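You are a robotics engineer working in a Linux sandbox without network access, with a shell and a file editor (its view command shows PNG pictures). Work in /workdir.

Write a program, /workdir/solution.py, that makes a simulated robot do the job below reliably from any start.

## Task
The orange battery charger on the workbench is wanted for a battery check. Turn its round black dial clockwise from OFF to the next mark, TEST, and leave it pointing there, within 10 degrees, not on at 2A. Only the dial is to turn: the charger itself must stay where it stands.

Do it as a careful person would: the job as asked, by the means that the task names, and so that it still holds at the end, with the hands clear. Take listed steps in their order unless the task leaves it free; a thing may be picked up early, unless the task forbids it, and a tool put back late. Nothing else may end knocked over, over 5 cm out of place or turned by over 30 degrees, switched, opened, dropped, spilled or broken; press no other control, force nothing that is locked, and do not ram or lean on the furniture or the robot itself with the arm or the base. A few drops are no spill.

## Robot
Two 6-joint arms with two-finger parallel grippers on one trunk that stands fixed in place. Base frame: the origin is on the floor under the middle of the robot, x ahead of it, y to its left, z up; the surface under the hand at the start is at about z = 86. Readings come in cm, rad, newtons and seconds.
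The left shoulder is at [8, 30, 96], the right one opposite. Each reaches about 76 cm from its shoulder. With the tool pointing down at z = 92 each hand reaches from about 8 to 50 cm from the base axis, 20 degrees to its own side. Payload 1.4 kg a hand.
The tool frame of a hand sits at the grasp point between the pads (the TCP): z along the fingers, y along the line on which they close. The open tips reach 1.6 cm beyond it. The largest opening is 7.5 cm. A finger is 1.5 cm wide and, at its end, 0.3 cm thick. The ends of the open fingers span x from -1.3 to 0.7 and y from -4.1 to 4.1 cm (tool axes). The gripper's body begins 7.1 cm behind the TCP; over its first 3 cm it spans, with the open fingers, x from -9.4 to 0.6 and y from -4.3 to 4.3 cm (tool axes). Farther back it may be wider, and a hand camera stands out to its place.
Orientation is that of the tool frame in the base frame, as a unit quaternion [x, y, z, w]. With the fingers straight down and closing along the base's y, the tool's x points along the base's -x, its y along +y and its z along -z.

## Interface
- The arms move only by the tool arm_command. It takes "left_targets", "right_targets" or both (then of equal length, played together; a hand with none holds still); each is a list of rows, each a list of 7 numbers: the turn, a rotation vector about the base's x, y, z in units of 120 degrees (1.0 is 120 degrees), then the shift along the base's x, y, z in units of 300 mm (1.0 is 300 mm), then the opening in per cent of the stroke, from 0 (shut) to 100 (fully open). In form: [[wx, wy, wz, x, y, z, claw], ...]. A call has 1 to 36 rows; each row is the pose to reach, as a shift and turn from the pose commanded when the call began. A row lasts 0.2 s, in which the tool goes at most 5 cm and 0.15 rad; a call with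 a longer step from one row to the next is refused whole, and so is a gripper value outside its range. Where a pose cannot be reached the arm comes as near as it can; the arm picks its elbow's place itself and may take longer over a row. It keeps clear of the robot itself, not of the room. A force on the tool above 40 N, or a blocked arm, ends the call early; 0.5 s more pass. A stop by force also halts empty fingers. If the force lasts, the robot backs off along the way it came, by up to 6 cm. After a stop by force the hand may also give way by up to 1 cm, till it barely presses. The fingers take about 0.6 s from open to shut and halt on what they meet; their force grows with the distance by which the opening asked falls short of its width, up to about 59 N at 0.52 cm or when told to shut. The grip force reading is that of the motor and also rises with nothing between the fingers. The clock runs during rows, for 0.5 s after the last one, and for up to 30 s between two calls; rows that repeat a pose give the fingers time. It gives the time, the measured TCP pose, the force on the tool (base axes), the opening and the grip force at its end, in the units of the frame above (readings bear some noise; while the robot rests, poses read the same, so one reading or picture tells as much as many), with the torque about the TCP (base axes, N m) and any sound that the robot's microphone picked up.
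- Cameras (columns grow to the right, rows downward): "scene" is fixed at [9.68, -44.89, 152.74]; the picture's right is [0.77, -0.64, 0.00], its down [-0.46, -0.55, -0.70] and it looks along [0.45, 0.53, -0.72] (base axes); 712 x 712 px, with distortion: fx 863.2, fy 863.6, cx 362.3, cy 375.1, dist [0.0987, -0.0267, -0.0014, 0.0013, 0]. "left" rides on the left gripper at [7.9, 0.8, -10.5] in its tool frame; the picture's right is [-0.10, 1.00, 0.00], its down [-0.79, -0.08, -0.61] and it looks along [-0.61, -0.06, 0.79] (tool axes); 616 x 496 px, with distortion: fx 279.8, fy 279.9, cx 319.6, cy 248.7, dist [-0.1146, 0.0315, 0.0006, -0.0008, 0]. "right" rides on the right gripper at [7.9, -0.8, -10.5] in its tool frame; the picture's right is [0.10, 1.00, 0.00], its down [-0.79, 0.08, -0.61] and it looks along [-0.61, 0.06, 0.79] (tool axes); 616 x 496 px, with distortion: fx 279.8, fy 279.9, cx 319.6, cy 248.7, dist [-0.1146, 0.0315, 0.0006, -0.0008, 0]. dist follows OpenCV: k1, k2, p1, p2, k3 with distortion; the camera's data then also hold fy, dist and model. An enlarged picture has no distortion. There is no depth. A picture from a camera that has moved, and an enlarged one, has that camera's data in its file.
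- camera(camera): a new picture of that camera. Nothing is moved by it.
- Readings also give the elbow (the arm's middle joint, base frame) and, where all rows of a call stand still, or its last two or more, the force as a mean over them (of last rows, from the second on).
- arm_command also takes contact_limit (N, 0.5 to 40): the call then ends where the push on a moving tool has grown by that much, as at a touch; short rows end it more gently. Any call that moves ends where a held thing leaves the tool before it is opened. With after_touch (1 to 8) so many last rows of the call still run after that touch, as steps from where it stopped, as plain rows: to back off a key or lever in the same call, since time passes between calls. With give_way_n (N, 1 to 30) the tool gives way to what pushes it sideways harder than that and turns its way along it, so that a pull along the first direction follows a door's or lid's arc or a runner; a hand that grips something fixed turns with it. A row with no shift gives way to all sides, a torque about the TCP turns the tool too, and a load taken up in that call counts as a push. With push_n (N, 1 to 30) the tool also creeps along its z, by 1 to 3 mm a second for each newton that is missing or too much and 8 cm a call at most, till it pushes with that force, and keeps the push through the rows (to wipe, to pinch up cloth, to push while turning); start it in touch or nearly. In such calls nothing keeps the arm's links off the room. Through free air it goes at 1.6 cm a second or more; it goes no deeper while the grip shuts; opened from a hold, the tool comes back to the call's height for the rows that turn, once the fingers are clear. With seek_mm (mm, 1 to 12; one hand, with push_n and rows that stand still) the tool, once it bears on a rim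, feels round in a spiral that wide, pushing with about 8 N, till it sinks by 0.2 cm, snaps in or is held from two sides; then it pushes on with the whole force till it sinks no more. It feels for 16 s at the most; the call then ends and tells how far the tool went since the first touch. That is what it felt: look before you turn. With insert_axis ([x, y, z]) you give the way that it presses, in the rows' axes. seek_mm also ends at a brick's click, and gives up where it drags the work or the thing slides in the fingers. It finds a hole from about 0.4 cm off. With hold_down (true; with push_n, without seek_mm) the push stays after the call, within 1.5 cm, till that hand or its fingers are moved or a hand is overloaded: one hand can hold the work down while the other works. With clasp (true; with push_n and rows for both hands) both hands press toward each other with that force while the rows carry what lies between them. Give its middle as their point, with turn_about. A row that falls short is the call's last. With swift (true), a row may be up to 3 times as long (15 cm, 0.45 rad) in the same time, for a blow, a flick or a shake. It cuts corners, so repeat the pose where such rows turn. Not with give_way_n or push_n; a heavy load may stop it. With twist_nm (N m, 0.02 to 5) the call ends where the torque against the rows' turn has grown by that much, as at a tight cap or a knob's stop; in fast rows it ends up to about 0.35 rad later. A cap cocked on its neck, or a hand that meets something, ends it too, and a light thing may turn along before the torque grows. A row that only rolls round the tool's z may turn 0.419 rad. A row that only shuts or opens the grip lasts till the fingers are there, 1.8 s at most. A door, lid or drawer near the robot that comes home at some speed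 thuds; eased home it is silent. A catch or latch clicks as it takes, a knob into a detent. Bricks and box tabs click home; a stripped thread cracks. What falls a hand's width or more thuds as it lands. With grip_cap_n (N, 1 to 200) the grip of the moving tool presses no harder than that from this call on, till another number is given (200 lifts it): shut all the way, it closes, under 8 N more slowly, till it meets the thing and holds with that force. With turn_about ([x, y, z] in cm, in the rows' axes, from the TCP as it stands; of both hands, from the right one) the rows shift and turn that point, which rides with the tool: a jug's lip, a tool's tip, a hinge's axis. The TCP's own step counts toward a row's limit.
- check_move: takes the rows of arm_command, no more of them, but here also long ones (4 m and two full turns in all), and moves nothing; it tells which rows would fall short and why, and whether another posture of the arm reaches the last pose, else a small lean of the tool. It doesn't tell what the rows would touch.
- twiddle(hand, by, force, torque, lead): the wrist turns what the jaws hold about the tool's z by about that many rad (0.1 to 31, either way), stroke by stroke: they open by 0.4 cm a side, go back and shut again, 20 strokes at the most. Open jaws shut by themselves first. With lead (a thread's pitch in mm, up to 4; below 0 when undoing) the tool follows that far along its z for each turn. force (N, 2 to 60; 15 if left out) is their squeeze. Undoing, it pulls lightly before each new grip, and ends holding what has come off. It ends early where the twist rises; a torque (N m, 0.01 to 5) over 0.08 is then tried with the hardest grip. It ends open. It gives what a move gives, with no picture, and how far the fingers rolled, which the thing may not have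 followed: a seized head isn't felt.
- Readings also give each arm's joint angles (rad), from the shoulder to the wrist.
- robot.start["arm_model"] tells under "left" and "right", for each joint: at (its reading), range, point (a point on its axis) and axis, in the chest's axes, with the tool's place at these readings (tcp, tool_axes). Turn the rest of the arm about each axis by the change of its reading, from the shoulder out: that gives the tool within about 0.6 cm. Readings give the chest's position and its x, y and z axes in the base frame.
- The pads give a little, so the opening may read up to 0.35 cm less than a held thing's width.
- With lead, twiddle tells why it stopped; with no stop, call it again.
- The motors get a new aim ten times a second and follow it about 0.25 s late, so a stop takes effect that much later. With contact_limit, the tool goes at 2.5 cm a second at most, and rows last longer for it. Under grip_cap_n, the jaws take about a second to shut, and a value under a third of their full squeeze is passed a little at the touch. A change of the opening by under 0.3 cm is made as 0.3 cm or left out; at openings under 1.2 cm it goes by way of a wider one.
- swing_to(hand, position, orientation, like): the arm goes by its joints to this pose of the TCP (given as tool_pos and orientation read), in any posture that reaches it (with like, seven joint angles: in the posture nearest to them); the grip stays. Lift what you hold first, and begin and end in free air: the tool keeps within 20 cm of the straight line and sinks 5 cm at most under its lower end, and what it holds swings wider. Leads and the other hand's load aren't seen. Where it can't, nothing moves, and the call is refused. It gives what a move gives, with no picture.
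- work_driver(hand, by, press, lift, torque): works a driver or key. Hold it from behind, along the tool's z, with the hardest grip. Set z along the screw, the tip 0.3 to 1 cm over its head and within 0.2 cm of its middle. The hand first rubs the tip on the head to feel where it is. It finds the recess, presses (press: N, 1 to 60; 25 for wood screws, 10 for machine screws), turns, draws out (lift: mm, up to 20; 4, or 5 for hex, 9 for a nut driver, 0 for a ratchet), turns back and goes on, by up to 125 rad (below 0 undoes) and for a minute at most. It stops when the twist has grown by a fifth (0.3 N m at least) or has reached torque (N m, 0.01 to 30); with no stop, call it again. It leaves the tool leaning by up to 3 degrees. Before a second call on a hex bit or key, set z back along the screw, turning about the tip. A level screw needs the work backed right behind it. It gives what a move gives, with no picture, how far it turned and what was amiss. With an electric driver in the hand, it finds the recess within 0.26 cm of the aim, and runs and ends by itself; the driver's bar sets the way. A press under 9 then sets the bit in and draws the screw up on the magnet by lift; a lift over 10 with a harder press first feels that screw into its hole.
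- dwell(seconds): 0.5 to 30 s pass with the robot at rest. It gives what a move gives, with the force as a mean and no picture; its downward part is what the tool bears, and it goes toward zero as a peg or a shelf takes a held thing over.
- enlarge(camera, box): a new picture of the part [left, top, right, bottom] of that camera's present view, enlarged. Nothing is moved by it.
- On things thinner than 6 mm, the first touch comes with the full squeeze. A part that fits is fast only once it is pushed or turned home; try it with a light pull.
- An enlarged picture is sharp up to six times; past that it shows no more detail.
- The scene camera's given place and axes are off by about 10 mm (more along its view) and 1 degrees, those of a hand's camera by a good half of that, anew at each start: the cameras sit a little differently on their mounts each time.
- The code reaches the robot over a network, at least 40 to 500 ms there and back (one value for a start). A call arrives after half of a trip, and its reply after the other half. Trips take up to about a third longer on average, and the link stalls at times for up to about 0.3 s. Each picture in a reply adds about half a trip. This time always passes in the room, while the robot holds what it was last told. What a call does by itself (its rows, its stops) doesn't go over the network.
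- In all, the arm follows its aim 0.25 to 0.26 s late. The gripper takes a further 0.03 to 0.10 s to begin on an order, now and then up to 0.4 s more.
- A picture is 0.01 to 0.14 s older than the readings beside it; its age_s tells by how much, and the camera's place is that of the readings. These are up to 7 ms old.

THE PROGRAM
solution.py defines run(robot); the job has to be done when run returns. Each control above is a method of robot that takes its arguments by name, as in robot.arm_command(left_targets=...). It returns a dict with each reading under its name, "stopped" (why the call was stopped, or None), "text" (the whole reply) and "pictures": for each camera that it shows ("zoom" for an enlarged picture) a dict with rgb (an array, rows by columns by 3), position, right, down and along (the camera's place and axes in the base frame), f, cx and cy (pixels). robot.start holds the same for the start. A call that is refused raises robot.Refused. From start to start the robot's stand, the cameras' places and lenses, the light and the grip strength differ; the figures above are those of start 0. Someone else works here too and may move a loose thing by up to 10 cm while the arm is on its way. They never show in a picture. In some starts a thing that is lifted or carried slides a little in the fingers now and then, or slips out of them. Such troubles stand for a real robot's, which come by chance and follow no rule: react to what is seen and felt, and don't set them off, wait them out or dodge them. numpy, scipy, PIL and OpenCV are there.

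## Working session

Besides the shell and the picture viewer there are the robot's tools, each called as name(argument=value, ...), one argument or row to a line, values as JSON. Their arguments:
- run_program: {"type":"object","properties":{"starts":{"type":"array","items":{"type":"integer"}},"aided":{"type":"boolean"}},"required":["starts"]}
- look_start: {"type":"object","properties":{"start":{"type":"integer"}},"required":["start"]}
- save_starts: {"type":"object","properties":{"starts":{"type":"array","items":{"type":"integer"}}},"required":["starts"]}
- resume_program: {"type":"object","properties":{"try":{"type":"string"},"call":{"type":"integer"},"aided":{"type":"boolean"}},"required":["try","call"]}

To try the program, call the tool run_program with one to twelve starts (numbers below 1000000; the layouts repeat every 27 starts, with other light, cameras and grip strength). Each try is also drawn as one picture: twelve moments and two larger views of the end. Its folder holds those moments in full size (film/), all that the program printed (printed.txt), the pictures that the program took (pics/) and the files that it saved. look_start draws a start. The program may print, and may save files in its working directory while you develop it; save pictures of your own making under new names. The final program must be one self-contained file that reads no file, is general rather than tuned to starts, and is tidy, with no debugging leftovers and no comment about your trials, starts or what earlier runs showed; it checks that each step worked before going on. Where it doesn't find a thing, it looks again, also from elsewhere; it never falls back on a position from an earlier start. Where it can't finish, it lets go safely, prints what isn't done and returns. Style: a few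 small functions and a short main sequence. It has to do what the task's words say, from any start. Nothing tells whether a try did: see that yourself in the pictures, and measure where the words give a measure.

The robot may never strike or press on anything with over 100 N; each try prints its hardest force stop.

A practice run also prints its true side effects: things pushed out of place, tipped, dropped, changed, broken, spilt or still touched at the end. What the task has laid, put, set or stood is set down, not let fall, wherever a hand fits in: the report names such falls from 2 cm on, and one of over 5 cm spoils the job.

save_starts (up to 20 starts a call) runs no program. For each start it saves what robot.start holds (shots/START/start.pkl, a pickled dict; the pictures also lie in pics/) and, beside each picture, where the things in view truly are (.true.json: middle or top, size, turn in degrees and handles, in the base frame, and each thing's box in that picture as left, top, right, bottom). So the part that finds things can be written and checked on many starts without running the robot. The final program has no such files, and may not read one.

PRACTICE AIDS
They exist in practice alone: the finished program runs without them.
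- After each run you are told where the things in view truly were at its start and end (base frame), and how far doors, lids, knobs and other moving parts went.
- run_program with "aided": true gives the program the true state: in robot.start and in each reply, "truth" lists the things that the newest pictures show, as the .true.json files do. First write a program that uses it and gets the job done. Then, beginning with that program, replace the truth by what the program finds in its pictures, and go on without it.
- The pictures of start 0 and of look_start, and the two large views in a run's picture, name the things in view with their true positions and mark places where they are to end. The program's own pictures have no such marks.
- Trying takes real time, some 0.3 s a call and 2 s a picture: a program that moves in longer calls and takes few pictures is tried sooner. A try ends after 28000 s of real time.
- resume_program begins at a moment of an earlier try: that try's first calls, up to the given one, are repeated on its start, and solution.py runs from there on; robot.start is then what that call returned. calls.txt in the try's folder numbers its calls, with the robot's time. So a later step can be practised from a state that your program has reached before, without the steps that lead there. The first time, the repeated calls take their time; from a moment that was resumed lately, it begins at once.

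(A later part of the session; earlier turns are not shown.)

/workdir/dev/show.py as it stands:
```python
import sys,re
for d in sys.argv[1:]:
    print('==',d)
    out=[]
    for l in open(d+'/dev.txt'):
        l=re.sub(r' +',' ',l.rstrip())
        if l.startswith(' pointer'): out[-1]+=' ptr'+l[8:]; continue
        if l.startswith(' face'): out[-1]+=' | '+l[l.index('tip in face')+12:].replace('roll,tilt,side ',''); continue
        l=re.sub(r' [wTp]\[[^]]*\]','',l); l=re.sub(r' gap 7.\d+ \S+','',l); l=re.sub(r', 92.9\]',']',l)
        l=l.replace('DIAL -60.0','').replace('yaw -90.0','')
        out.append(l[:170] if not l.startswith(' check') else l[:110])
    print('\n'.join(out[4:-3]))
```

run_program(
  starts=[108,111,114,117,135,138,109,115,118,110,120,130],
)

```text
start 108: the program ran to its end; ended at 37 s after 25 calls; force stops 0; side effects: none; picture: runs/010_start108/film.png
truly, at the start (base frame, cm): charger dial middle [72.3, -5.1, 92.9], turned to -60.0 degrees (shut -60.0, open 60.0); black charger clamp middle [54.0, 23.6, 86.9], turned -90.0 degrees; red charger clamp middle [56.0, -18.4, 86.9], turned -90.0 degrees; black charger lead middle [65.2, 22.1, 86.4]; right workbench drawer middle [61.1, -40.5, 73.5], slid to 0.0 (shut 0.0, open 56.5); test pen key middle [68.5, 29.5, 88.0], slid to -0.0 (shut 0.0, open 0.2); brake fluid test pen middle [68.5, 23.4, 87.0], turned -90.0 degrees; yellow bolt tub middle [67.0, -43.0, 88.8], turned -90.0 degrees; middle workbench drawer middle [61.1, 10.0, 73.5], slid to 0.0 (shut 0.0, open 56.5); relay tester key middle [70.8, 41.0, 89.0], slid to -0.0 (shut 0.0, open 0.2); red charger lead middle [68.8, -9.4, 86.4]; relay tester middle [74.0, 41.0, 87.9], turned -90.0 degrees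; brass hose union middle [76.0, 19.1, 87.2], turned -90.0 degrees; fuse tester key middle [70.8, 53.0, 89.0], slid to -0.0 (shut 0.0, open 0.2); left workbench drawer middle [61.1, 60.5, 73.5], slid to 0.0 (shut 0.0, open 56.5); breather valve middle [80.0, 27.1, 87.2], turned -90.0 degrees
truly, at the end (base frame, cm): charger dial middle [72.2, -5.1, 92.9], turned to -19.8 degrees (shut -60.0, open 60.0); black charger clamp middle [54.0, 23.6, 86.9], turned -90.0 degrees; red charger clamp middle [56.0, -18.4, 86.9], turned -90.0 degrees; right workbench drawer middle [61.1, -40.5, 73.5], slid to 0.0 (shut 0.0, open 56.5); yellow bolt tub middle [67.0, -43.0, 88.8], turned -90.0 degrees; black charger lead middle [65.2, 22.1, 86.4]; test pen key middle [68.5, 29.5, 88.0], slid to -0.0 (shut 0.0, open 0.2); brake fluid test pen middle [68.5, 23.4, 87.0], turned -90.0 degrees; relay tester key middle [70.8, 41.0, 89.0], slid to -0.0 (shut 0.0, open 0.2); red charger lead middle [68.8, -9.4, 86.4]; relay tester middle [74.0, 41.0, 87.9], turned -90.0 degrees; middle workbench drawer middle [61.1, 10.0, 73.5], slid to 0.0 (shut 0.0, open 56.5); brass hose union middle [76.0, 19.1, 87.2], turned -90.0 degrees; fuse tester key middle [70.8, 53.0, 89.0], slid to -0.0 (shut 0.0, open 0.2); breather valve middle [80.0, 27.1, 87.2], turned -90.0 degrees; car battery middle [80.0, -43.0, 97.0], turned -90.0 degrees
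truly, parts that move: charger dial turns from -60 (shut) to 60 (open) degrees: -60 at the start, -60 to -19.8 on the way, -19.8 at the end; right workbench drawer slides from 0 (shut) to 565 (open) mm: 0 at the start, 0 to 0 on the way, 0 at the end; test pen key slides from 0 (shut) to 2 (open) mm: -0 at the start, -0 to -0 on the way, -0 at the end; middle workbench drawer slides from 0 (shut) to 565 (open) mm: 0 at the start, 0 to 0 on the way, 0 at the end; relay tester key slides from 0 (shut) to 2 (open) mm: -0 at the start, -0 to -0 on the way, -0 at the end; fuse tester key slides from 0 (shut) to 2 (open) mm: -0 at the start, -0 to -0 on the way, -0 at the end; left workbench drawer slides from 0 (shut) to 565 (open) mm: 0 at the start, 0 to 0 on the way, 0 at the end; bath lid turns from 0 (shut) to 100 (open) degrees: -0 at the start, -0 to -0 on the way, -0 at the end
The pointer is +0.2 degrees from TEST.

start 111: the program ran to its end; ended at 40 s after 27 calls; force stops 0; side effects: none; picture: runs/010_start111/film.png
truly, at the start (base frame, cm): charger dial middle [72.3, -5.1, 92.9], turned to -60.0 degrees (shut -60.0, open 60.0); black charger clamp middle [54.0, 23.6, 86.9], turned -90.0 degrees; red charger clamp middle [56.0, -18.4, 86.9], turned -90.0 degrees; black charger lead middle [65.2, 22.1, 86.4]; right workbench drawer middle [61.1, -40.5, 73.5], slid to 0.0 (shut 0.0, open 56.5); test pen key middle [68.5, 29.5, 88.0], slid to -0.0 (shut 0.0, open 0.2); brake fluid test pen middle [68.5, 23.4, 87.0], turned -90.0 degrees; yellow bolt tub middle [67.0, -43.0, 88.8], turned -90.0 degrees; relay tester key middle [70.8, 41.0, 89.0], slid to -0.0 (shut 0.0, open 0.2); middle workbench drawer middle [61.1, 10.0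, 73.5], slid to 0.0 (shut 0.0, open 56.5); red charger lead middle [68.8, -9.4, 86.4]; relay tester middle [74.0, 41.0, 87.9], turned -90.0 degrees; brass hose union middle [76.0, 19.1, 87.2], turned -90.0 degrees; fuse tester key middle [70.8, 53.0, 89.0], slid to -0.0 (shut 0.0, open 0.2); left workbench drawer middle [61.1, 60.5, 73.5], slid to 0.0 (shut 0.0, open 56.5); breather valve middle [80.0, 27.1, 87.2], turned -90.0 degrees
truly, at the end (base frame, cm): charger dial middle [72.1, -5.0, 92.9], turned to -20.0 degrees (shut -60.0, open 60.0); black charger clamp middle [54.0, 23.6, 86.9], turned -90.0 degrees; red charger clamp middle [56.0, -18.4, 86.9], turned -90.0 degrees; right workbench drawer middle [61.1, -40.5, 73.5], slid to 0.0 (shut 0.0, open 56.5); black charger lead middle [65.2, 22.2, 86.4]; yellow bolt tub middle [67.0, -43.0, 88.8], turned -90.0 degrees; test pen key middle [68.5, 29.5, 88.0], slid to -0.0 (shut 0.0, open 0.2); brake fluid test pen middle [68.5, 23.4, 87.0], turned -90.0 degrees; relay tester key middle [70.8, 41.0, 89.0], slid to -0.0 (shut 0.0, open 0.2); red charger lead middle [68.8, -9.4, 86.4]; relay tester middle [74.0, 41.0, 87.9], turned -90.0 degrees; middle workbench drawer middle [61.1, 10.0, 73.5], slid to 0.0 (shut 0.0, open 56.5); brass hose union middle [76.0, 19.1, 87.2], turned -90.0 degrees; fuse tester key middle [70.8, 53.0, 89.0], slid to -0.0 (shut 0.0, open 0.2); breather valve middle [80.0, 27.1, 87.2], turned -90.0 degrees; car battery middle [80.0, -43.0, 97.0], turned -90.0 degrees
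truly, parts that move: charger dial turns from -60 (shut) to 60 (open) degrees: -60 at the start, -60 to -20 on the way, -20 at the end; right workbench drawer slides from 0 (shut) to 565 (open) mm: 0 at the start, 0 to 0 on the way, 0 at the end; test pen key slides from 0 (shut) to 2 (open) mm: -0 at the start, -0 to -0 on the way, -0 at the end; relay tester key slides from 0 (shut) to 2 (open) mm: -0 at the start, -0 to -0 on the way, -0 at the end; middle workbench drawer slides from 0 (shut) to 565 (open) mm: 0 at the start, 0 to 0 on the way, 0 at the end; fuse tester key slides from 0 (shut) to 2 (open) mm: -0 at the start, -0 to -0 on the way, -0 at the end; left workbench drawer slides from 0 (shut) to 565 (open) mm: 0 at the start, 0 to 0 on the way, 0 at the end; bath lid turns from 0 (shut) to 100 (open) degrees: -0 at the start, -0 to -0 on the way, -0 at the end
The pointer is -0.1 degrees from TEST.

start 114: the program ran to its end; ended at 54 s after 43 calls; force stops 0; side effects: none; picture: runs/010_start114/film.png
truly, at the start (base frame, cm): charger dial middle [72.3, -5.1, 92.9], turned to -60.0 degrees (shut -60.0, open 60.0); black charger clamp middle [54.0, 23.6, 86.9], turned -90.0 degrees; red charger clamp middle [56.0, -18.4, 86.9], turned -90.0 degrees; black charger lead middle [65.2, 22.1, 86.4]; right workbench drawer middle [61.1, -40.5, 73.5], slid to 0.0 (shut 0.0, open 56.5); test pen key middle [68.5, 29.5, 88.0], slid to -0.0 (shut 0.0, open 0.2); brake fluid test pen middle [68.5, 23.4, 87.0], turned -90.0 degrees; yellow bolt tub middle [67.0, -43.0, 88.8], turned -90.0 degrees; middle workbench drawer middle [61.1, 10.0, 73.5], slid to 0.0 (shut 0.0, open 56.5); relay tester key middle [70.8, 41.0,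 89.0], slid to -0.0 (shut 0.0, open 0.2); red charger lead middle [68.8, -9.4, 86.4]; relay tester middle [74.0, 41.0, 87.9], turned -90.0 degrees; brass hose union middle [76.0, 19.1, 87.2], turned -90.0 degrees; fuse tester key middle [70.8, 53.0, 89.0], slid to -0.0 (shut 0.0, open 0.2); breather valve middle [80.0, 27.1, 87.2], turned -90.0 degrees; fuse tester middle [74.0, 53.0, 87.9], turned -90.0 degrees
truly, at the end (base frame, cm): charger dial middle [72.3, -5.1, 92.9], turned to -19.9 degrees (shut -60.0, open 60.0); black charger clamp middle [54.0, 23.6, 86.9], turned -90.0 degrees; red charger clamp middle [56.0, -18.4, 86.9], turned -90.0 degrees; black charger lead middle [65.2, 22.1, 86.4]; test pen key middle [68.5, 29.5, 88.0], slid to -0.0 (shut 0.0, open 0.2); brake fluid test pen middle [68.5, 23.4, 87.0], turned -90.0 degrees; yellow bolt tub middle [67.0, -43.0, 88.8], turned -90.0 degrees; relay tester key middle [70.8, 41.0, 89.0], slid to -0.0 (shut 0.0, open 0.2); red charger lead middle [68.8, -9.4, 86.4]; relay tester middle [74.0, 41.0, 87.9], turned -90.0 degrees; middle workbench drawer middle [61.1, 10.0, 73.5], slid to 0.0 (shut 0.0, open 56.5); brass hose union middle [76.0, 19.1, 87.2], turned -90.0 degrees; fuse tester key middle [70.8, 53.0, 89.0], slid to -0.0 (shut 0.0, open 0.2); breather valve middle [80.0, 27.1, 87.2], turned -90.0 degrees; car battery middle [80.0, -43.0, 97.0], turned -90.0 degrees; fuse tester middle [74.0, 53.0, 87.9], turned -90.0 degrees
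truly, parts that move: charger dial turns from -60 (shut) to 60 (open) degrees: -60 at the start, -60 to -19.9 on the way, -19.9 at the end; right workbench drawer slides from 0 (shut) to 565 (open) mm: 0 at the start, 0 to 0 on the way, 0 at the end; test pen key slides from 0 (shut) to 2 (open) mm: -0 at the start, -0 to -0 on the way, -0 at the end; middle workbench drawer slides from 0 (shut) to 565 (open) mm: 0 at the start, 0 to 0 on the way, 0 at the end; relay tester key slides from 0 (shut) to 2 (open) mm: -0 at the start, -0 to -0 on the way, -0 at the end; fuse tester key slides from 0 (shut) to 2 (open) mm: -0 at the start, -0 to -0 on the way, -0 at the end; bath start key slides from 0 (shut) to 2 (open) mm: -0 at the start, -0 to -0 on the way, -0 at the end
With the left hand, the dial is out of reach.
The pointer is +0.0 degrees from TEST.

start 117: the program ran to its end; ended at 43 s after 29 calls; force stops 0; side effects: none; picture: runs/010_start117/film.png
truly, at the start (base frame, cm): charger dial middle [72.3, -5.1, 92.9], turned to -60.0 degrees (shut -60.0, open 60.0); black charger clamp middle [54.0, 23.6, 86.9], turned -90.0 degrees; red charger clamp middle [56.0, -18.4, 86.9], turned -90.0 degrees; black charger lead middle [65.2, 22.1, 86.4]; right workbench drawer middle [61.1, -40.5, 73.5], slid to 0.0 (shut 0.0, open 56.5); test pen key middle [68.5, 29.5, 88.0], slid to -0.0 (shut 0.0, open 0.2); brake fluid test pen middle [68.5, 23.4, 87.0], turned -90.0 degrees; yellow bolt tub middle [67.0, -43.0, 88.8], turned -90.0 degrees; middle workbench drawer middle [61.1, 10.0, 73.5], slid to 0.0 (shut 0.0, open 56.5); red charger lead middle [68.8, -9.4, 86.4]; bench vice jaw middle [35.5, -65.0, 93.0], slid to 0.0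 (shut 0.0, open 8.0); relay tester middle [74.0, 41.0, 87.9], turned -90.0 degrees; bench vice screw bar middle [28.0, -65.0, 90.6], turned to 0.0 degrees (shut 0.0, open 200.0); brass hose union middle [76.0, 19.1, 87.2], turned -90.0 degrees; fuse tester key middle [70.8, 53.0, 89.0], slid to -0.0 (shut 0.0, open 0.2); breather valve middle [80.0, 27.1, 87.2], turned -90.0 degrees
truly, at the end (base frame, cm): charger dial middle [71.8, -4.8, 92.9], turned to -20.1 degrees (shut -60.0, open 60.0); black charger clamp middle [54.0, 23.6, 86.9], turned -90.0 degrees; red charger clamp middle [56.0, -18.4, 86.9], turned -90.0 degrees; right workbench drawer middle [61.1, -40.5, 73.5], slid to 0.0 (shut 0.0, open 56.5); black charger lead middle [65.1, 22.3, 86.4]; yellow bolt tub middle [67.0, -43.0, 88.8], turned -90.0 degrees; test pen key middle [68.5, 29.5, 88.0], slid to -0.0 (shut 0.0, open 0.2); brake fluid test pen middle [68.5, 23.4, 87.0], turned -90.0 degrees; bench vice jaw middle [35.5, -65.0, 93.0], slid to 0.0 (shut 0.0, open 8.0); red charger lead middle [68.7, -9.2, 86.4]; bench vice screw bar middle [28.0, -65.0, 90.6], turned to 0.0 degrees (shut 0.0, open 200.0); relay tester middle [74.0, 41.0, 87.9], turned -90.0 degrees; middle workbench drawer middle [61.1, 10.0, 73.5], slid to 0.0 (shut 0.0, open 56.5); brass hose union middle [76.0, 19.1, 87.2], turned -90.0 degrees; fuse tester key middle [70.8, 53.0, 89.0], slid to -0.0 (shut 0.0, open 0.2); breather valve middle [80.0, 27.1, 87.2], turned -90.0 degrees
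truly, parts that move: charger dial turns from -60 (shut) to 60 (open) degrees: -60 at the start, -60 to -20.1 on the way, -20.1 at the end; right workbench drawer slides from 0 (shut) to 565 (open) mm: 0 at the start, 0 to 0 on the way, 0 at the end; test pen key slides from 0 (shut) to 2 (open) mm: -0 at the start, -0 to -0 on the way, -0 at the end; middle workbench drawer slides from 0 (shut) to 565 (open) mm: 0 at the start, 0 to 0 on the way, 0 at the end; bench vice jaw slides from 0 (shut) to 80 (open) mm: 0 at the start, 0 to 0 on the way, 0 at the end; bench vice screw bar turns from 0 (shut) to 200 (open) degrees: 0 at the start, 0 to 0 on the way, 0 at the end; fuse tester key slides from 0 (shut) to 2 (open) mm: -0 at the start, -0 to -0 on the way, -0 at the end; relay tester key slides from 0 (shut) to 2 (open) mm: -0 at the start, -0 to -0 on the way, -0 at the end
The pointer is -0.0 degrees from TEST.

start 135: the program ran to its end; ended at 53 s after 37 calls; force stops 0; side effects: none; picture: runs/010_start135/film.png
truly, at the start (base frame, cm): charger dial middle [72.3, -5.1, 92.9], turned to -60.0 degrees (shut -60.0, open 60.0); black charger clamp middle [54.0, 23.6, 86.9], turned -90.0 degrees; red charger clamp middle [56.0, -18.4, 86.9], turned -90.0 degrees; black charger lead middle [65.2, 22.1, 86.4]; right workbench drawer middle [61.1, -40.5, 73.5], slid to 0.0 (shut 0.0, open 56.5); test pen key middle [68.5, 29.5, 88.0], slid to -0.0 (shut 0.0, open 0.2); brake fluid test pen middle [68.5, 23.4, 87.0], turned -90.0 degrees; yellow bolt tub middle [67.0, -43.0, 88.8], turned -90.0 degrees; middle workbench drawer middle [61.1, 10.0, 73.5], slid to 0.0 (shut 0.0, open 56.5); relay tester key middle [70.8, 41.0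, 89.0], slid to -0.0 (shut 0.0, open 0.2); red charger lead middle [68.8, -9.4, 86.4]; relay tester middle [74.0, 41.0, 87.9], turned -90.0 degrees; brass hose union middle [76.0, 19.1, 87.2], turned -90.0 degrees; fuse tester key middle [70.8, 53.0, 89.0], slid to -0.0 (shut 0.0, open 0.2); left workbench drawer middle [61.1, 60.5, 73.5], slid to 0.0 (shut 0.0, open 56.5); breather valve middle [80.0, 27.1, 87.2], turned -90.0 degrees
truly, at the end (base frame, cm): charger dial middle [72.1, -5.0, 92.9], turned to -20.4 degrees (shut -60.0, open 60.0); red charger clamp middle [56.0, -18.4, 86.9], turned -90.0 degrees; black charger clamp middle [54.0, 23.6, 86.9], turned -90.0 degrees; right workbench drawer middle [61.1, -40.5, 73.5], slid to 0.0 (shut 0.0, open 56.5); black charger lead middle [65.2, 22.2, 86.4]; yellow bolt tub middle [67.0, -43.0, 88.8], turned -90.0 degrees; test pen key middle [68.5, 29.5, 88.0], slid to -0.0 (shut 0.0, open 0.2); brake fluid test pen middle [68.5, 23.4, 87.0], turned -90.0 degrees; relay tester key middle [70.8, 41.0, 89.0], slid to -0.0 (shut 0.0, open 0.2); red charger lead middle [68.8, -9.3, 86.4]; relay tester middle [74.0, 41.0, 87.9], turned -90.0 degrees; middle workbench drawer middle [61.1, 10.0, 73.5], slid to 0.0 (shut 0.0, open 56.5); brass hose union middle [76.0, 19.1, 87.2], turned -90.0 degrees; fuse tester key middle [70.8, 53.0, 89.0], slid to -0.0 (shut 0.0, open 0.2); breather valve middle [80.0, 27.1, 87.2], turned -90.0 degrees; car battery middle [80.0, -43.0, 97.0], turned -90.0 degrees
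truly, parts that move: charger dial turns from -60 (shut) to 60 (open) degrees: -60 at the start, -60 to -20.4 on the way, -20.4 at the end; right workbench drawer slides from 0 (shut) to 565 (open) mm: 0 at the start, 0 to 0 on the way, 0 at the end; test pen key slides from 0 (shut) to 2 (open) mm: -0 at the start, -0 to -0 on the way, -0 at the end; middle workbench drawer slides from 0 (shut) to 565 (open) mm: 0 at the start, 0 to 0 on the way, 0 at the end; relay tester key slides from 0 (shut) to 2 (open) mm: -0 at the start, -0 to -0 on the way, -0 at the end; fuse tester key slides from 0 (shut) to 2 (open) mm: -0 at the start, -0 to -0 on the way, -0 at the end; left workbench drawer slides from 0 (shut) to 565 (open) mm: 0 at the start, 0 to 0 on the way, 0 at the end; bath start key slides from 0 (shut) to 2 (open) mm: -0 at the start, -0 to -0 on the way, -0 at the end
The pointer is -0.4 degrees from TEST.

start 138: the program ran to its end; ended at 42 s after 29 calls; force stops 0; side effects: none; picture: runs/010_start138/film.png
truly, at the start (base frame, cm): charger dial middle [72.3, -5.1, 92.9], turned to -60.0 degrees (shut -60.0, open 60.0); black charger clamp middle [54.0, 23.6, 86.9], turned -90.0 degrees; red charger clamp middle [56.0, -18.4, 86.9], turned -90.0 degrees; black charger lead middle [65.2, 22.1, 86.4]; right workbench drawer middle [61.1, -40.5, 73.5], slid to 0.0 (shut 0.0, open 56.5); test pen key middle [68.5, 29.5, 88.0], slid to -0.0 (shut 0.0, open 0.2); brake fluid test pen middle [68.5, 23.4, 87.0], turned -90.0 degrees; yellow bolt tub middle [67.0, -43.0, 88.8], turned -90.0 degrees; relay tester key middle [70.8, 41.0, 89.0], slid to -0.0 (shut 0.0, open 0.2); bench vice jaw middle [35.5, -65.0, 93.0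], slid to 0.0 (shut 0.0, open 8.0); red charger lead middle [68.8, -9.4, 86.4]; relay tester middle [74.0, 41.0, 87.9], turned -90.0 degrees; bench vice screw bar middle [28.0, -65.0, 90.6], turned to 0.0 degrees (shut 0.0, open 200.0); brass hose union middle [76.0, 19.1, 87.2], turned -90.0 degrees; fuse tester key middle [70.8, 53.0, 89.0], slid to -0.0 (shut 0.0, open 0.2); breather valve middle [80.0, 27.1, 87.2], turned -90.0 degrees
truly, at the end (base frame, cm): charger dial middle [72.1, -5.0, 92.9], turned to -20.0 degrees (shut -60.0, open 60.0); black charger clamp middle [54.0, 23.6, 86.9], turned -90.0 degrees; red charger clamp middle [56.0, -18.4, 86.9], turned -90.0 degrees; right workbench drawer middle [61.1, -40.5, 73.5], slid to 0.0 (shut 0.0, open 56.5); black charger lead middle [65.2, 22.2, 86.4]; yellow bolt tub middle [67.0, -43.0, 88.8], turned -90.0 degrees; test pen key middle [68.5, 29.5, 88.0], slid to -0.0 (shut 0.0, open 0.2); brake fluid test pen middle [68.5, 23.4, 87.0], turned -90.0 degrees; relay tester key middle [70.8, 41.0, 89.0], slid to -0.0 (shut 0.0, open 0.2); bench vice jaw middle [35.5, -65.0, 93.0], slid to 0.0 (shut 0.0, open 8.0); red charger lead middle [68.8, -9.3, 86.4]; bench vice screw bar middle [28.0, -65.0, 90.6], turned to 0.0 degrees (shut 0.0, open 200.0); relay tester middle [74.0, 41.0, 87.9], turned -90.0 degrees; brass hose union middle [76.0, 19.1, 87.2], turned -90.0 degrees; fuse tester key middle [70.8, 53.0, 89.0], slid to -0.0 (shut 0.0, open 0.2); breather valve middle [80.0, 27.1, 87.2], turned -90.0 degrees
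truly, parts that move: charger dial turns from -60 (shut) to 60 (open) degrees: -60 at the start, -60 to -20 on the way, -20 at the end; right workbench drawer slides from 0 (shut) to 565 (open) mm: 0 at the start, 0 to 0 on the way, 0 at the end; test pen key slides from 0 (shut) to 2 (open) mm: -0 at the start, -0 to -0 on the way, -0 at the end; relay tester key slides from 0 (shut) to 2 (open) mm: -0 at the start, -0 to -0 on the way, -0 at the end; bench vice jaw slides from 0 (shut) to 80 (open) mm: 0 at the start, 0 to 0 on the way, 0 at the end; bench vice screw bar turns from 0 (shut) to 200 (open) degrees: 0 at the start, 0 to 0 on the way, 0 at the end; fuse tester key slides from 0 (shut) to 2 (open) mm: -0 at the start, -0 to -0 on the way, -0 at the end; middle workbench drawer slides from 0 (shut) to 565 (open) mm: 0 at the start, 0 to 0 on the way, 0 at the end
The pointer is +0.0 degrees from TEST.

start 109: the program ran to its end; ended at 50 s after 30 calls; force stops 0; side effects: none; picture: runs/010_start109/film.png
truly, at the start (base frame, cm): charger dial middle [67.3, 4.9, 92.9], turned to -60.0 degrees (shut -60.0, open 60.0); black charger clamp middle [49.0, 33.6, 86.9], turned -90.0 degrees; black charger lead middle [60.2, 32.1, 86.4]; right workbench drawer middle [56.1, -30.5, 73.5], slid to 0.0 (shut 0.0, open 56.5); yellow bolt tub middle [62.0, -33.0, 88.8], turned -90.0 degrees; brake fluid test pen middle [63.5, 33.4, 87.0], turned -90.0 degrees; middle workbench drawer middle [56.1, 20.0, 73.5], slid to 0.0 (shut 0.0, open 56.5); red charger clamp middle [51.0, -8.4, 86.9], turned -90.0 degrees; test pen key middle [63.5, 39.5, 88.0], slid to -0.0 (shut 0.0, open 0.2); brass hose union middle [71.0, 29.1, 87.2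], turned -90.0 degrees; relay tester key middle [65.8, 51.0, 89.0], slid to -0.0 (shut 0.0, open 0.2); breather valve middle [75.0, 37.1, 87.2], turned -90.0 degrees; relay tester middle [69.0, 51.0, 87.9], turned -90.0 degrees; car battery middle [75.0, -33.0, 97.0], turned -90.0 degrees; blue wing bolt middle [67.9, -54.8, 87.1], turned -90.0 degrees; red charger lead middle [63.8, 0.6, 86.4]
truly, at the end (base frame, cm): charger dial middle [67.2, 5.0, 92.9], turned to -19.8 degrees (shut -60.0, open 60.0); black charger clamp middle [49.0, 33.6, 86.9], turned -90.0 degrees; right workbench drawer middle [56.1, -30.5, 73.5], slid to 0.0 (shut 0.0, open 56.5); yellow bolt tub middle [62.0, -33.0, 88.8], turned -90.0 degrees; black charger lead middle [60.2, 32.1, 86.4]; red charger clamp middle [51.0, -8.4, 86.9], turned -90.0 degrees; brake fluid test pen middle [63.5, 33.4, 87.0], turned -90.0 degrees; test pen key middle [63.5, 39.5, 88.0], slid to -0.0 (shut 0.0, open 0.2); middle workbench drawer middle [56.1, 20.0, 73.5], slid to 0.0 (shut 0.0, open 56.5); brass hose union middle [71.0, 29.1, 87.2], turned -90.0 degrees; relay tester key middle [65.8, 51.0, 89.0], slid to -0.0 (shut 0.0, open 0.2); car battery middle [75.0, -33.0, 97.0], turned -90.0 degrees; blue wing bolt middle [67.9, -54.8, 87.1], turned -90.0 degrees; relay tester middle [69.0, 51.0, 87.9], turned -90.0 degrees; breather valve middle [75.0, 37.1, 87.2], turned -90.0 degrees; steel bolt dish middle [69.0, -55.0, 87.7], turned -90.0 degrees
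truly, parts that move: charger dial turns from -60 (shut) to 60 (open) degrees: -60 at the start, -60 to -19.8 on the way, -19.8 at the end; right workbench drawer slides from 0 (shut) to 565 (open) mm: 0 at the start, 0 to 0 on the way, 0 at the end; middle workbench drawer slides from 0 (shut) to 565 (open) mm: 0 at the start, 0 to 0 on the way, 0 at the end; test pen key slides from 0 (shut) to 2 (open) mm: -0 at the start, -0 to -0 on the way, -0 at the end; relay tester key slides from 0 (shut) to 2 (open) mm: -0 at the start, -0 to -0 on the way, -0 at the end; bath start key slides from 0 (shut) to 2 (open) mm: -0 at the start, -0 to -0 on the way, -0 at the end
The pointer is +0.4 degrees from TEST.

start 115: the program ran to its end; ended at 38 s after 26 calls; force stops 0; side effects: none; picture: runs/010_start115/film.png
truly, at the start (base frame, cm): charger dial middle [67.3, 4.9, 92.9], turned to -60.0 degrees (shut -60.0, open 60.0); black charger clamp middle [49.0, 33.6, 86.9], turned -90.0 degrees; black charger lead middle [60.2, 32.1, 86.4]; right workbench drawer middle [56.1, -30.5, 73.5], slid to 0.0 (shut 0.0, open 56.5); yellow bolt tub middle [62.0, -33.0, 88.8], turned -90.0 degrees; brake fluid test pen middle [63.5, 33.4, 87.0], turned -90.0 degrees; middle workbench drawer middle [56.1, 20.0, 73.5], slid to 0.0 (shut 0.0, open 56.5); red charger clamp middle [51.0, -8.4, 86.9], turned -90.0 degrees; test pen key middle [63.5, 39.5, 88.0], slid to -0.0 (shut 0.0, open 0.2); bench vice jaw middle [30.5, -55.0, 93.0], slid to 0.0 (shut 0.0, open 8.0); bench vice screw bar middle [23.0, -55.0, 90.6], turned to 0.0 degrees (shut 0.0, open 200.0); brass hose union middle [71.0, 29.1, 87.2], turned -90.0 degrees; relay tester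 key middle [65.8, 51.0, 89.0], slid to -0.0 (shut 0.0, open 0.2); relay tester middle [69.0, 51.0, 87.9], turned -90.0 degrees; car battery middle [75.0, -33.0, 97.0], turned -90.0 degrees; blue wing bolt middle [67.9, -54.8, 87.1], turned -90.0 degrees
truly, at the end (base frame, cm): charger dial middle [67.3, 4.9, 92.9], turned to -20.1 degrees (shut -60.0, open 60.0); black charger clamp middle [49.0, 33.6, 86.9], turned -90.0 degrees; right workbench drawer middle [56.1, -30.5, 73.5], slid to 0.0 (shut 0.0, open 56.5); yellow bolt tub middle [62.0, -33.0, 88.8], turned -90.0 degrees; black charger lead middle [60.2, 32.1, 86.4]; red charger clamp middle [51.0, -8.4, 86.9], turned -90.0 degrees; bench vice jaw middle [30.5, -55.0, 93.0], slid to 0.0 (shut 0.0, open 8.0); brake fluid test pen middle [63.5, 33.4, 87.0], turned -90.0 degrees; test pen key middle [63.5, 39.5, 88.0], slid to -0.0 (shut 0.0, open 0.2); bench vice screw bar middle [23.0, -55.0, 90.6], turned to 0.0 degrees (shut 0.0, open 200.0); middle workbench drawer middle [56.1, 20.0, 73.5], slid to 0.0 (shut 0.0, open 56.5); brass hose union middle [71.0, 29.1, 87.2], turned -90.0 degrees; relay tester key middle [65.8, 51.0, 89.0], slid to -0.0 (shut 0.0, open 0.2); car battery middle [75.0, -33.0, 97.0], turned -90.0 degrees; blue wing bolt middle [67.9, -54.8, 87.1], turned -90.0 degrees; relay tester middle [69.0, 51.0, 87.9], turned -90.0 degrees
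truly, parts that move: charger dial turns from -60 (shut) to 60 (open) degrees: -60 at the start, -60 to -20.1 on the way, -20.1 at the end; right workbench drawer slides from 0 (shut) to 565 (open) mm: 0 at the start, 0 to 0 on the way, 0 at the end; middle workbench drawer slides from 0 (shut) to 565 (open) mm: 0 at the start, 0 to 0 on the way, 0 at the end; test pen key slides from 0 (shut) to 2 (open) mm: -0 at the start, -0 to -0 on the way, -0 at the end; bench vice jaw slides from 0 (shut) to 80 (open) mm: 0 at the start, 0 to 0 on the way, 0 at the end; bench vice screw bar turns from 0 (shut) to 200 (open) degrees: 0 at the start, 0 to 0 on the way, 0 at the end; relay tester key slides from 0 (shut) to 2 (open) mm: -0 at the start, -0 to -0 on the way, -0 at the end; bath start key slides from 0 (shut) to 2 (open) mm: -0 at the start, -0 to -0 on the way, -0 at the end
The pointer is -0.2 degrees from TEST.

start 118: the program ran to its end; ended at 45 s after 26 calls; force stops 0; side effects: none; picture: runs/010_start118/film.png
truly, at the start (base frame, cm): charger dial middle [67.3, 4.9, 92.9], turned to -60.0 degrees (shut -60.0, open 60.0); black charger clamp middle [49.0, 33.6, 86.9], turned -90.0 degrees; black charger lead middle [60.2, 32.1, 86.4]; yellow bolt tub middle [62.0, -33.0, 88.8], turned -90.0 degrees; brake fluid test pen middle [63.5, 33.4, 87.0], turned -90.0 degrees; red charger clamp middle [51.0, -8.4, 86.9], turned -90.0 degrees; bench vice jaw middle [30.5, -55.0, 93.0], slid to 0.0 (shut 0.0, open 8.0); bench vice screw bar middle [23.0, -55.0, 90.6], turned to 0.0 degrees (shut 0.0, open 200.0); brass hose union middle [71.0, 29.1, 87.2], turned -90.0 degrees; relay tester key middle [65.8, 51.0, 89.0], slid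 to -0.0 (shut 0.0, open 0.2); blue wing bolt middle [65.7, -54.4, 87.1], turned -90.0 degrees; relay tester middle [69.0, 51.0, 87.9], turned -90.0 degrees; car battery middle [75.0, -33.0, 97.0], turned -90.0 degrees; blue wing bolt middle [67.9, -54.8, 87.1], turned -90.0 degrees; steel bolt dish middle [69.0, -55.0, 87.7], turned -90.0 degrees; blue wing bolt middle [70.1, -54.5, 87.1], turned -90.0 degrees
truly, at the end (base frame, cm): charger dial middle [67.3, 4.9, 92.9], turned to -19.8 degrees (shut -60.0, open 60.0); black charger clamp middle [49.0, 33.6, 86.9], turned -90.0 degrees; yellow bolt tub middle [62.0, -33.0, 88.8], turned -90.0 degrees; black charger lead middle [60.2, 32.1, 86.4]; red charger clamp middle [51.0, -8.4, 86.9], turned -90.0 degrees; bench vice jaw middle [30.5, -55.0, 93.0], slid to 0.0 (shut 0.0, open 8.0); brake fluid test pen middle [63.5, 33.4, 87.0], turned -90.0 degrees; bench vice screw bar middle [23.0, -55.0, 90.6], turned to 0.0 degrees (shut 0.0, open 200.0); brass hose union middle [71.0, 29.1, 87.2], turned -90.0 degrees; blue wing bolt middle [65.7, -54.4, 87.1], turned -90.0 degrees; relay tester key middle [65.8, 51.0, 89.0], slid to -0.0 (shut 0.0, open 0.2); car battery middle [75.0, -33.0, 97.0], turned -90.0 degrees; blue wing bolt middle [67.9, -54.8, 87.1], turned -90.0 degrees; steel bolt dish middle [69.0, -55.0, 87.7], turned -90.0 degrees; blue wing bolt middle [70.1, -54.5, 87.1], turned -90.0 degrees; relay tester middle [69.0, 51.0, 87.9], turned -90.0 degrees
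truly, parts that move: charger dial turns from -60 (shut) to 60 (open) degrees: -60 at the start, -60 to -19.8 on the way, -19.8 at the end; bench vice jaw slides from 0 (shut) to 80 (open) mm: 0 at the start, 0 to 0 on the way, 0 at the end; bench vice screw bar turns from 0 (shut) to 200 (open) degrees: 0 at the start, 0 to 0 on the way, 0 at the end; relay tester key slides from 0 (shut) to 2 (open) mm: -0 at the start, -0 to -0 on the way, -0 at the end; bath start key slides from 0 (shut) to 2 (open) mm: -0 at the start, -0 to -0 on the way, -0 at the end
The pointer is +0.3 degrees from TEST.

start 110: the program ran to its end; ended at 38 s after 26 calls; force stops 0; side effects: none; picture: runs/010_start110/film.png
truly, at the start (base frame, cm): charger dial middle [67.3, -0.1, 92.9], turned to -60.0 degrees (shut -60.0, open 60.0); black charger clamp middle [49.0, 28.6, 86.9], turned -90.0 degrees; red charger clamp middle [51.0, -13.4, 86.9], turned -90.0 degrees; black charger lead middle [60.2, 27.1, 86.4]; right workbench drawer middle [56.1, -35.5, 73.5], slid to 0.0 (shut 0.0, open 56.5); yellow bolt tub middle [62.0, -38.0, 88.8], turned -90.0 degrees; brake fluid test pen middle [63.5, 28.4, 87.0], turned -90.0 degrees; test pen key middle [63.5, 34.5, 88.0], slid to -0.0 (shut 0.0, open 0.2); middle workbench drawer middle [56.1, 15.0, 73.5], slid to 0.0 (shut 0.0, open 56.5); brass hose union middle [71.0, 24.1, 87.2], turned -90.0 degrees; bench vice jaw middle [30.5, -60.0, 93.0], slid to 0.0 (shut 0.0, open 8.0); relay tester middle [69.0, 46.0, 87.9], turned -90.0 degrees; bench vice screw bar middle [23.0, -60.0, 90.6], turned to 0.0 degrees (shut 0.0, open 200.0); red charger lead middle [63.8, -4.4, 86.4]; breather valve middle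 [75.0, 32.1, 87.2], turned -90.0 degrees; car battery middle [75.0, -38.0, 97.0], turned -90.0 degrees
truly, at the end (base frame, cm): charger dial middle [67.3, -0.1, 92.9], turned to -20.2 degrees (shut -60.0, open 60.0); black charger clamp middle [49.0, 28.6, 86.9], turned -90.0 degrees; red charger clamp middle [51.0, -13.4, 86.9], turned -90.0 degrees; right workbench drawer middle [56.1, -35.5, 73.5], slid to 0.0 (shut 0.0, open 56.5); yellow bolt tub middle [62.0, -38.0, 88.8], turned -90.0 degrees; black charger lead middle [60.2, 27.1, 86.4]; test pen key middle [63.5, 34.5, 88.0], slid to -0.0 (shut 0.0, open 0.2); brake fluid test pen middle [63.5, 28.4, 87.0], turned -90.0 degrees; bench vice jaw middle [30.5, -60.0, 93.0], slid to 0.0 (shut 0.0, open 8.0); middle workbench drawer middle [56.1, 15.0, 73.5], slid to 0.0 (shut 0.0, open 56.5); brass hose union middle [71.0, 24.1, 87.2], turned -90.0 degrees; bench vice screw bar middle [23.0, -60.0, 90.6], turned to 0.0 degrees (shut 0.0, open 200.0); red charger lead middle [63.8, -4.4, 86.4]; relay tester middle [69.0, 46.0, 87.9], turned -90.0 degrees; car battery middle [75.0, -38.0, 97.0], turned -90.0 degrees; breather valve middle [75.0, 32.1, 87.2], turned -90.0 degrees
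truly, parts that move: charger dial turns from -60 (shut) to 60 (open) degrees: -60 at the start, -60 to -20.2 on the way, -20.2 at the end; right workbench drawer slides from 0 (shut) to 565 (open) mm: 0 at the start, 0 to 0 on the way, 0 at the end; test pen key slides from 0 (shut) to 2 (open) mm: -0 at the start, -0 to -0 on the way, -0 at the end; middle workbench drawer slides from 0 (shut) to 565 (open) mm: 0 at the start, 0 to 0 on the way, 0 at the end; bench vice jaw slides from 0 (shut) to 80 (open) mm: 0 at the start, 0 to 0 on the way, 0 at the end; bench vice screw bar turns from 0 (shut) to 200 (open) degrees: 0 at the start, 0 to 0 on the way, 0 at the end; bath start key slides from 0 (shut) to 2 (open) mm: -0 at the start, -0 to -0 on the way, -0 at the end
The pointer is -0.1 degrees from TEST.

start 120: the program ran to its end; ended at 43 s after 26 calls; force stops 0; side effects: none; picture: runs/010_start120/film.png
truly, at the start (base frame, cm): charger dial middle [67.3, -0.1, 92.9], turned to -60.0 degrees (shut -60.0, open 60.0); black charger clamp middle [49.0, 28.6, 86.9], turned -90.0 degrees; red charger clamp middle [51.0, -13.4, 86.9], turned -90.0 degrees; black charger lead middle [60.2, 27.1, 86.4]; right workbench drawer middle [56.1, -35.5, 73.5], slid to 0.0 (shut 0.0, open 56.5); yellow bolt tub middle [62.0, -38.0, 88.8], turned -90.0 degrees; brake fluid test pen middle [63.5, 28.4, 87.0], turned -90.0 degrees; middle workbench drawer middle [56.1, 15.0, 73.5], slid to 0.0 (shut 0.0, open 56.5); relay tester key middle [65.8, 46.0, 89.0], slid to -0.0 (shut 0.0, open 0.2); bench vice jaw middle [30.5, -60.0, 93.0], slid to 0.0 (shut 0.0, open 8.0); brass hose union middle [71.0, 24.1, 87.2], turned -90.0 degrees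; relay tester middle [69.0, 46.0, 87.9], turned -90.0 degrees; bench vice screw bar middle [23.0, -60.0, 90.6], turned to 0.0 degrees (shut 0.0, open 200.0); red charger lead middle [63.8, -4.4, 86.4]; car battery middle [75.0, -38.0, 97.0], turned -90.0 degrees; fuse tester key middle [65.8, 58.0, 89.0], slid to -0.0 (shut 0.0, open 0.2)
truly, at the end (base frame, cm): charger dial middle [67.3, -0.1, 92.9], turned to -20.1 degrees (shut -60.0, open 60.0); black charger clamp middle [49.0, 28.6, 86.9], turned -90.0 degrees; red charger clamp middle [51.0, -13.4, 86.9], turned -90.0 degrees; right workbench drawer middle [56.1, -35.5, 73.5], slid to 0.0 (shut 0.0, open 56.5); yellow bolt tub middle [62.0, -38.0, 88.8], turned -90.0 degrees; black charger lead middle [60.2, 27.1, 86.4]; brake fluid test pen middle [63.5, 28.4, 87.0], turned -90.0 degrees; bench vice jaw middle [30.5, -60.0, 93.0], slid to 0.0 (shut 0.0, open 8.0); relay tester key middle [65.8, 46.0, 89.0], slid to -0.0 (shut 0.0, open 0.2); bench vice screw bar middle [23.0, -60.0, 90.6], turned to 0.0 degrees (shut 0.0, open 200.0); brass hose union middle [71.0, 24.1, 87.2], turned -90.0 degrees; red charger lead middle [63.8, -4.4, 86.4]; relay tester middle [69.0, 46.0, 87.9], turned -90.0 degrees; car battery middle [75.0, -38.0, 97.0], turned -90.0 degrees; fuse tester key middle [65.8, 58.0, 89.0], slid to -0.0 (shut 0.0, open 0.2); blue wing bolt middle [67.9, -59.8, 87.1], turned -90.0 degrees
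truly, parts that move: charger dial turns from -60 (shut) to 60 (open) degrees: -60 at the start, -60 to -20.1 on the way, -20.1 at the end; right workbench drawer slides from 0 (shut) to 565 (open) mm: 0 at the start, 0 to 0 on the way, 0 at the end; middle workbench drawer slides from 0 (shut) to 565 (open) mm: 0 at the start, 0 to 0 on the way, 0 at the end; relay tester key slides from 0 (shut) to 2 (open) mm: -0 at the start, -0 to -0 on the way, -0 at the end; bench vice jaw slides from 0 (shut) to 80 (open) mm: 0 at the start, 0 to 0 on the way, 0 at the end; bench vice screw bar turns from 0 (shut) to 200 (open) degrees: 0 at the start, 0 to 0 on the way, 0 at the end; fuse tester key slides from 0 (shut) to 2 (open) mm: -0 at the start, -0 to -0 on the way, -0 at the end; test pen key slides from 0 (shut) to 2 (open) mm: -0 at the start, -0 to -0 on the way, -0 at the end
The pointer is +0.3 degrees from TEST.

start 130: the program ran to its end; ended at 40 s after 28 calls; force stops 0; side effects: none; picture: runs/010_start130/film.png
truly, at the start (base frame, cm): charger dial middle [67.3, -0.1, 92.9], turned to -60.0 degrees (shut -60.0, open 60.0); black charger clamp middle [49.0, 28.6, 86.9], turned -90.0 degrees; black charger lead middle [60.2, 27.1, 86.4]; red charger clamp middle [51.0, -13.4, 86.9], turned -90.0 degrees; yellow bolt tub middle [62.0, -38.0, 88.8], turned -90.0 degrees; brake fluid test pen middle [63.5, 28.4, 87.0], turned -90.0 degrees; test pen key middle [63.5, 34.5, 88.0], slid to -0.0 (shut 0.0, open 0.2); relay tester key middle [65.8, 46.0, 89.0], slid to -0.0 (shut 0.0, open 0.2); brass hose union middle [71.0, 24.1, 87.2], turned -90.0 degrees; relay tester middle [69.0, 46.0, 87.9], turned -90.0 degrees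; breather valve middle [75.0, 32.1, 87.2], turned -90.0 degrees; red charger lead middle [63.8, -4.4, 86.4]; car battery middle [75.0, -38.0, 97.0], turned -90.0 degrees; fuse tester key middle [65.8, 58.0, 89.0], slid to -0.0 (shut 0.0, open 0.2); blue wing bolt middle [67.9, -59.8, 87.1], turned -90.0 degrees; fuse tester middle [69.0, 58.0, 87.9], turned -90.0 degrees
truly, at the end (base frame, cm): charger dial middle [67.1, 0.0, 92.9], turned to -19.9 degrees (shut -60.0, open 60.0); black charger clamp middle [49.0, 28.6, 86.9], turned -90.0 degrees; red charger clamp middle [51.0, -13.4, 86.9], turned -90.0 degrees; yellow bolt tub middle [62.0, -38.0, 88.8], turned -90.0 degrees; black charger lead middle [60.2, 27.2, 86.4]; test pen key middle [63.5, 34.5, 88.0], slid to -0.0 (shut 0.0, open 0.2); brake fluid test pen middle [63.5, 28.4, 87.0], turned -90.0 degrees; relay tester key middle [65.8, 46.0, 89.0], slid to -0.0 (shut 0.0, open 0.2); brass hose union middle [71.0, 24.1, 87.2], turned -90.0 degrees; red charger lead middle [63.8, -4.3, 86.4]; relay tester middle [69.0, 46.0, 87.9], turned -90.0 degrees; car battery middle [75.0, -38.0, 97.0], turned -90.0 degrees; breather valve middle [75.0, 32.1, 87.2], turned -90.0 degrees; fuse tester key middle [65.8, 58.0, 89.0], slid to -0.0 (shut 0.0, open 0.2); blue wing bolt middle [67.9, -59.8, 87.1], turned -90.0 degrees; steel bolt dish middle [69.0, -60.0, 87.7], turned -90.0 degrees
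truly, parts that move: charger dial turns from -60 (shut) to 60 (open) degrees: -60 at the start, -60 to -19.9 on the way, -19.9 at the end; test pen key slides from 0 (shut) to 2 (open) mm: -0 at the start, -0 to -0 on the way, -0 at the end; relay tester key slides from 0 (shut) to 2 (open) mm: -0 at the start, -0 to -0 on the way, -0 at the end; fuse tester key slides from 0 (shut) to 2 (open) mm: -0 at the start, -0 to -0 on the way, -0 at the end; bath start key slides from 0 (shut) to 2 (open) mm: -0 at the start, -0 to -0 on the way, -0 at the end; bath lid turns from 0 (shut) to 100 (open) degrees: -0 at the start, -0 to -0 on the way, -0 at the end
The pointer is +0.3 degrees from TEST.
```

```bash
cd /workdir; python dev/show.py runs/010_start{117,135} | cut -c1-150; grep -h "face" runs/010_start117/dev.txt | cut -c1-60 | tail -5; python dev/show.py runs/010_start130 | tail -5 | cut -c1-150;  grep -h face runs/010_start114/dev.txt | cut -c1-50 | head -2; grep -c check runs/010*/dev.txt | tr '\n' ' ' | sed 's/runs.010_start//g;s/.dev.txt//g'
```

```text
== runs/010_start117
10.1 l n11 d[ 14.91 -14.07 -9.55] F[-7.7, 3.1, 0.9] q [0.59, 0.775, 1.531] | [ 1.93 -0.2 -9.97] [-49.8 21.5 -0.6] ptr -59.9
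 check left hand would fall short: row 2 (row 2: the arm is stretched; short by 0.2 cm and 0.087 rad; no clear
 check every row is in reach
14.1 l n14 d[ 5.02 1.91 -0.3 ] F[-0.1, 1.2, -2.5] q [0.482, 0.96, 1.358] | [-0.39 2.03 -4.27] [-61.5 21.4 -2.3] ptr -60.2
17.2 l n11 d[ 2.48 -0.34 2.15] F[-6.0, 4.0, -1.0] q [0.464, 1.021, 1.157] | [ 0.07 -0.52 -1.59] [-60.6 20.9 -0.3] ptr -59.4
20.1 l n10 d[-0.03 0.03 -0.51] F[-1.0, 1.7, -2.0] q [0.466, 1.03, 1.166] | [ 0.09 0.23 -1.71] [-59.2 21.1 0.4] ptr -59.6
23.2 l n11 d[0.05 0.1 0.23] F[-1.0, 0.4, -3.0] q [0.464, 1.025, 1.159] | [ 0.03 0.06 -1.63] [-59.5 21.4 -0.2] ptr -59.5
26.6 l n3 d[0. 0. 0.] F[-0.4, -0.4, 0.4] gap 0.88 38.8 q [0.464, 1.025, 1.159] | [ 0.06 0.01 -1.64] [-59.6 21.2 -0.4]
31.3 l n19 d[-0.05 -0.55 0.48] F[-2.5, 3.5, -4.7] gap 0.88 38.3 q [0.545, 1.094, 0.777] heard: click | [-0. 0.07 -1.69] [-20.8 20.7 -0.1]
33.2 l n3 d[0. 0. 0.] F[8.1, -4.0, -0.4] q [0.55, 1.098, 0.752]
34.9 l n5 d[-3.46 0.21 1.8 ] F[6.9, -3.6, -0.8] q [0.581, 0.908, 1.03] | [ 0.03 -2.46 -4.98] [-19.3 20.7 -0.7] ptr -20.0
== runs/010_start135
9.8 l n11 d[ 15.22 -13.32 -11.21] F[-5.0, 2.3, 0.6] q [0.574, 0.789, 1.532] | [ 1.02 0.45 -10.1 ] [-49.6 22.6 -0.8] ptr -60.2
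 check left hand would fall short: row 2 (row 2: the arm is stretched; short by 0.4 cm and 0.122 rad; no clear
 check every row is in reach
13.8 l n15 d[5.08 1.01 0.44] F[-1.0, 1.1, -2.2] q [0.487, 0.979, 1.328] | [-0.33 1.78 -4.47] [-61.6 21.9 -1.8] ptr -60.0
16.6 l n10 d[ 2.69 -0.4 1.91] F[-5.6, 4.1, -1.8] q [0.471, 1.056, 1.124] | [-0.01 0.13 -1.76] [-60.2 20.9 -0.2] ptr -59.6
19.6 l n11 d[ 0.11 -0.01 0.15] F[-1.4, 0.9, -1.7] q [0.473, 1.056, 1.115] | [ 0.1 -0.34 -1.65] [-59.5 20.8 0.5] ptr -59.5
22.6 l n11 d[ 0.02 0.1 -0.33] F[0.5, 0.7, -2.0] q [0.468, 1.056, 1.101] | [-0.13 -0.47 -1.48] [-59.4 21. 0.2] ptr -59.1
25.6 l n11 d[-0.15 -0.13 -0.47] F[-2.5, 1.8, -1.6] q [0.473, 1.056, 1.11] | [ 0.08 -0.3 -1.63] [-59.1 20.9 0.5] ptr -59.2
28.6 l n11 d[-0. 0.07 -0.29] F[-1.4, 1.4, -2.3] q [0.475, 1.063, 1.105] | [ 0.06 0.33 -1.64] [-59.3 21.2 -0.5] ptr -59.9
31.6 l n11 d[-0.02 0.07 0.3 ] F[1.0, 0.8, -2.1] q [0.471, 1.063, 1.126] | [-0.04 0.57 -1.78] [-59.8 21.2 -0.3] ptr -59.5
34.5 l n11 d[ 0.1 -0.05 0.57] F[1.4, 0.2, -1.6] q [0.471, 1.061, 1.108] | [-0.01 -0.07 -1.55] [-59.6 21. 0.3] ptr -59.8
38.0 l n3 d[0. 0. 0.] F[-2.4, 2.3, 0.5] gap 0.9 45.9 q [0.471, 1.061, 1.105] | [-0.05 -0.02 -1.53] [-59.4 20.9 -0.2]
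42.5 l n19 d[-0.04 -0.61 0.51] F[-5.6, 5.5, -4.6] gap 0.9 45.2 q [0.555, 1.168, 0.649] heard: click | [-0.05 -0.05 -1.55] [-20.3 21. -0.2]
44.3 l n3 d[0. 0. 0.] F[-2.6, 2.2, -0.1] q [0.562, 1.166, 0.618]
46.0 l n5 d[-3.45 0.07 1.81] F[6.9, -4.9, 0.5] q [0.593, 0.956, 0.956] | [ 0.24 -2.59 -5.07] [-19.1 20.4 0.2] ptr -20.4
      face [72.33 -5.26 95.42] [-3.2 -3.2 -1.8] tip in face 
      face [72.32 -5.26 95.42] [-3.3 -3.3 -1.7] tip in face 
      face [72.33 -5.26 95.41] [-3.3 -3.3 -1.9] tip in face 
      face [72.57 -5.57 95.31] [-3.7 -3.1 -3.6] tip in face 
      face [72.56 -5.57 95.21] [-4.  -3.  -3.2] tip in face 
22.0 l n11 d[-0.1 -0.03 -0.29] F[-0.5, 1.2, -2.6] q [0.382, 0.834, 1.527] | [-0.04 0.06 -1.66] [-60.3 25.1 0.3] ptr -60.1
25.0 l n3 d[0. 0. 0.] F[-0.4, 1.1, 0.8] gap 0.88 39.6 q [0.384, 0.834, 1.525] | [ 0.06 0.05 -1.67] [-60.1 25.1 0.1]
29.5 l n19 d[-0.01 -0.58 0.53] F[0.0, 0.5, -4.4] gap 0.88 39.5 q [0.487, 0.834, 1.223] heard: click | [-0.01 0.05 -1.69] [-20.9 25.5 0.3]
31.7 l n3 d[0. 0. 0.] F[-0.8, 1.0, -0.8] q [0.485, 0.836, 1.225]
33.3 l n5 d[-3.32 0.16 2.04] F[5.2, -2.2, -0.1] q [0.515, 0.698, 1.354] | [-0.17 -2.62 -4.58] [-19. 25.3 1. ] ptr -19.7
      face [74.47 -5.11 91.34] [ 1.4  2.3 -1.5] ti
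      face [73.18 -5.06 93.68] [ 5.4 -2.3 -1.4] ti
108:2 109:1 110:1 111:2 114:6 115:1 117:2 118:1 120:1 130:1 135:2 138:2 
```

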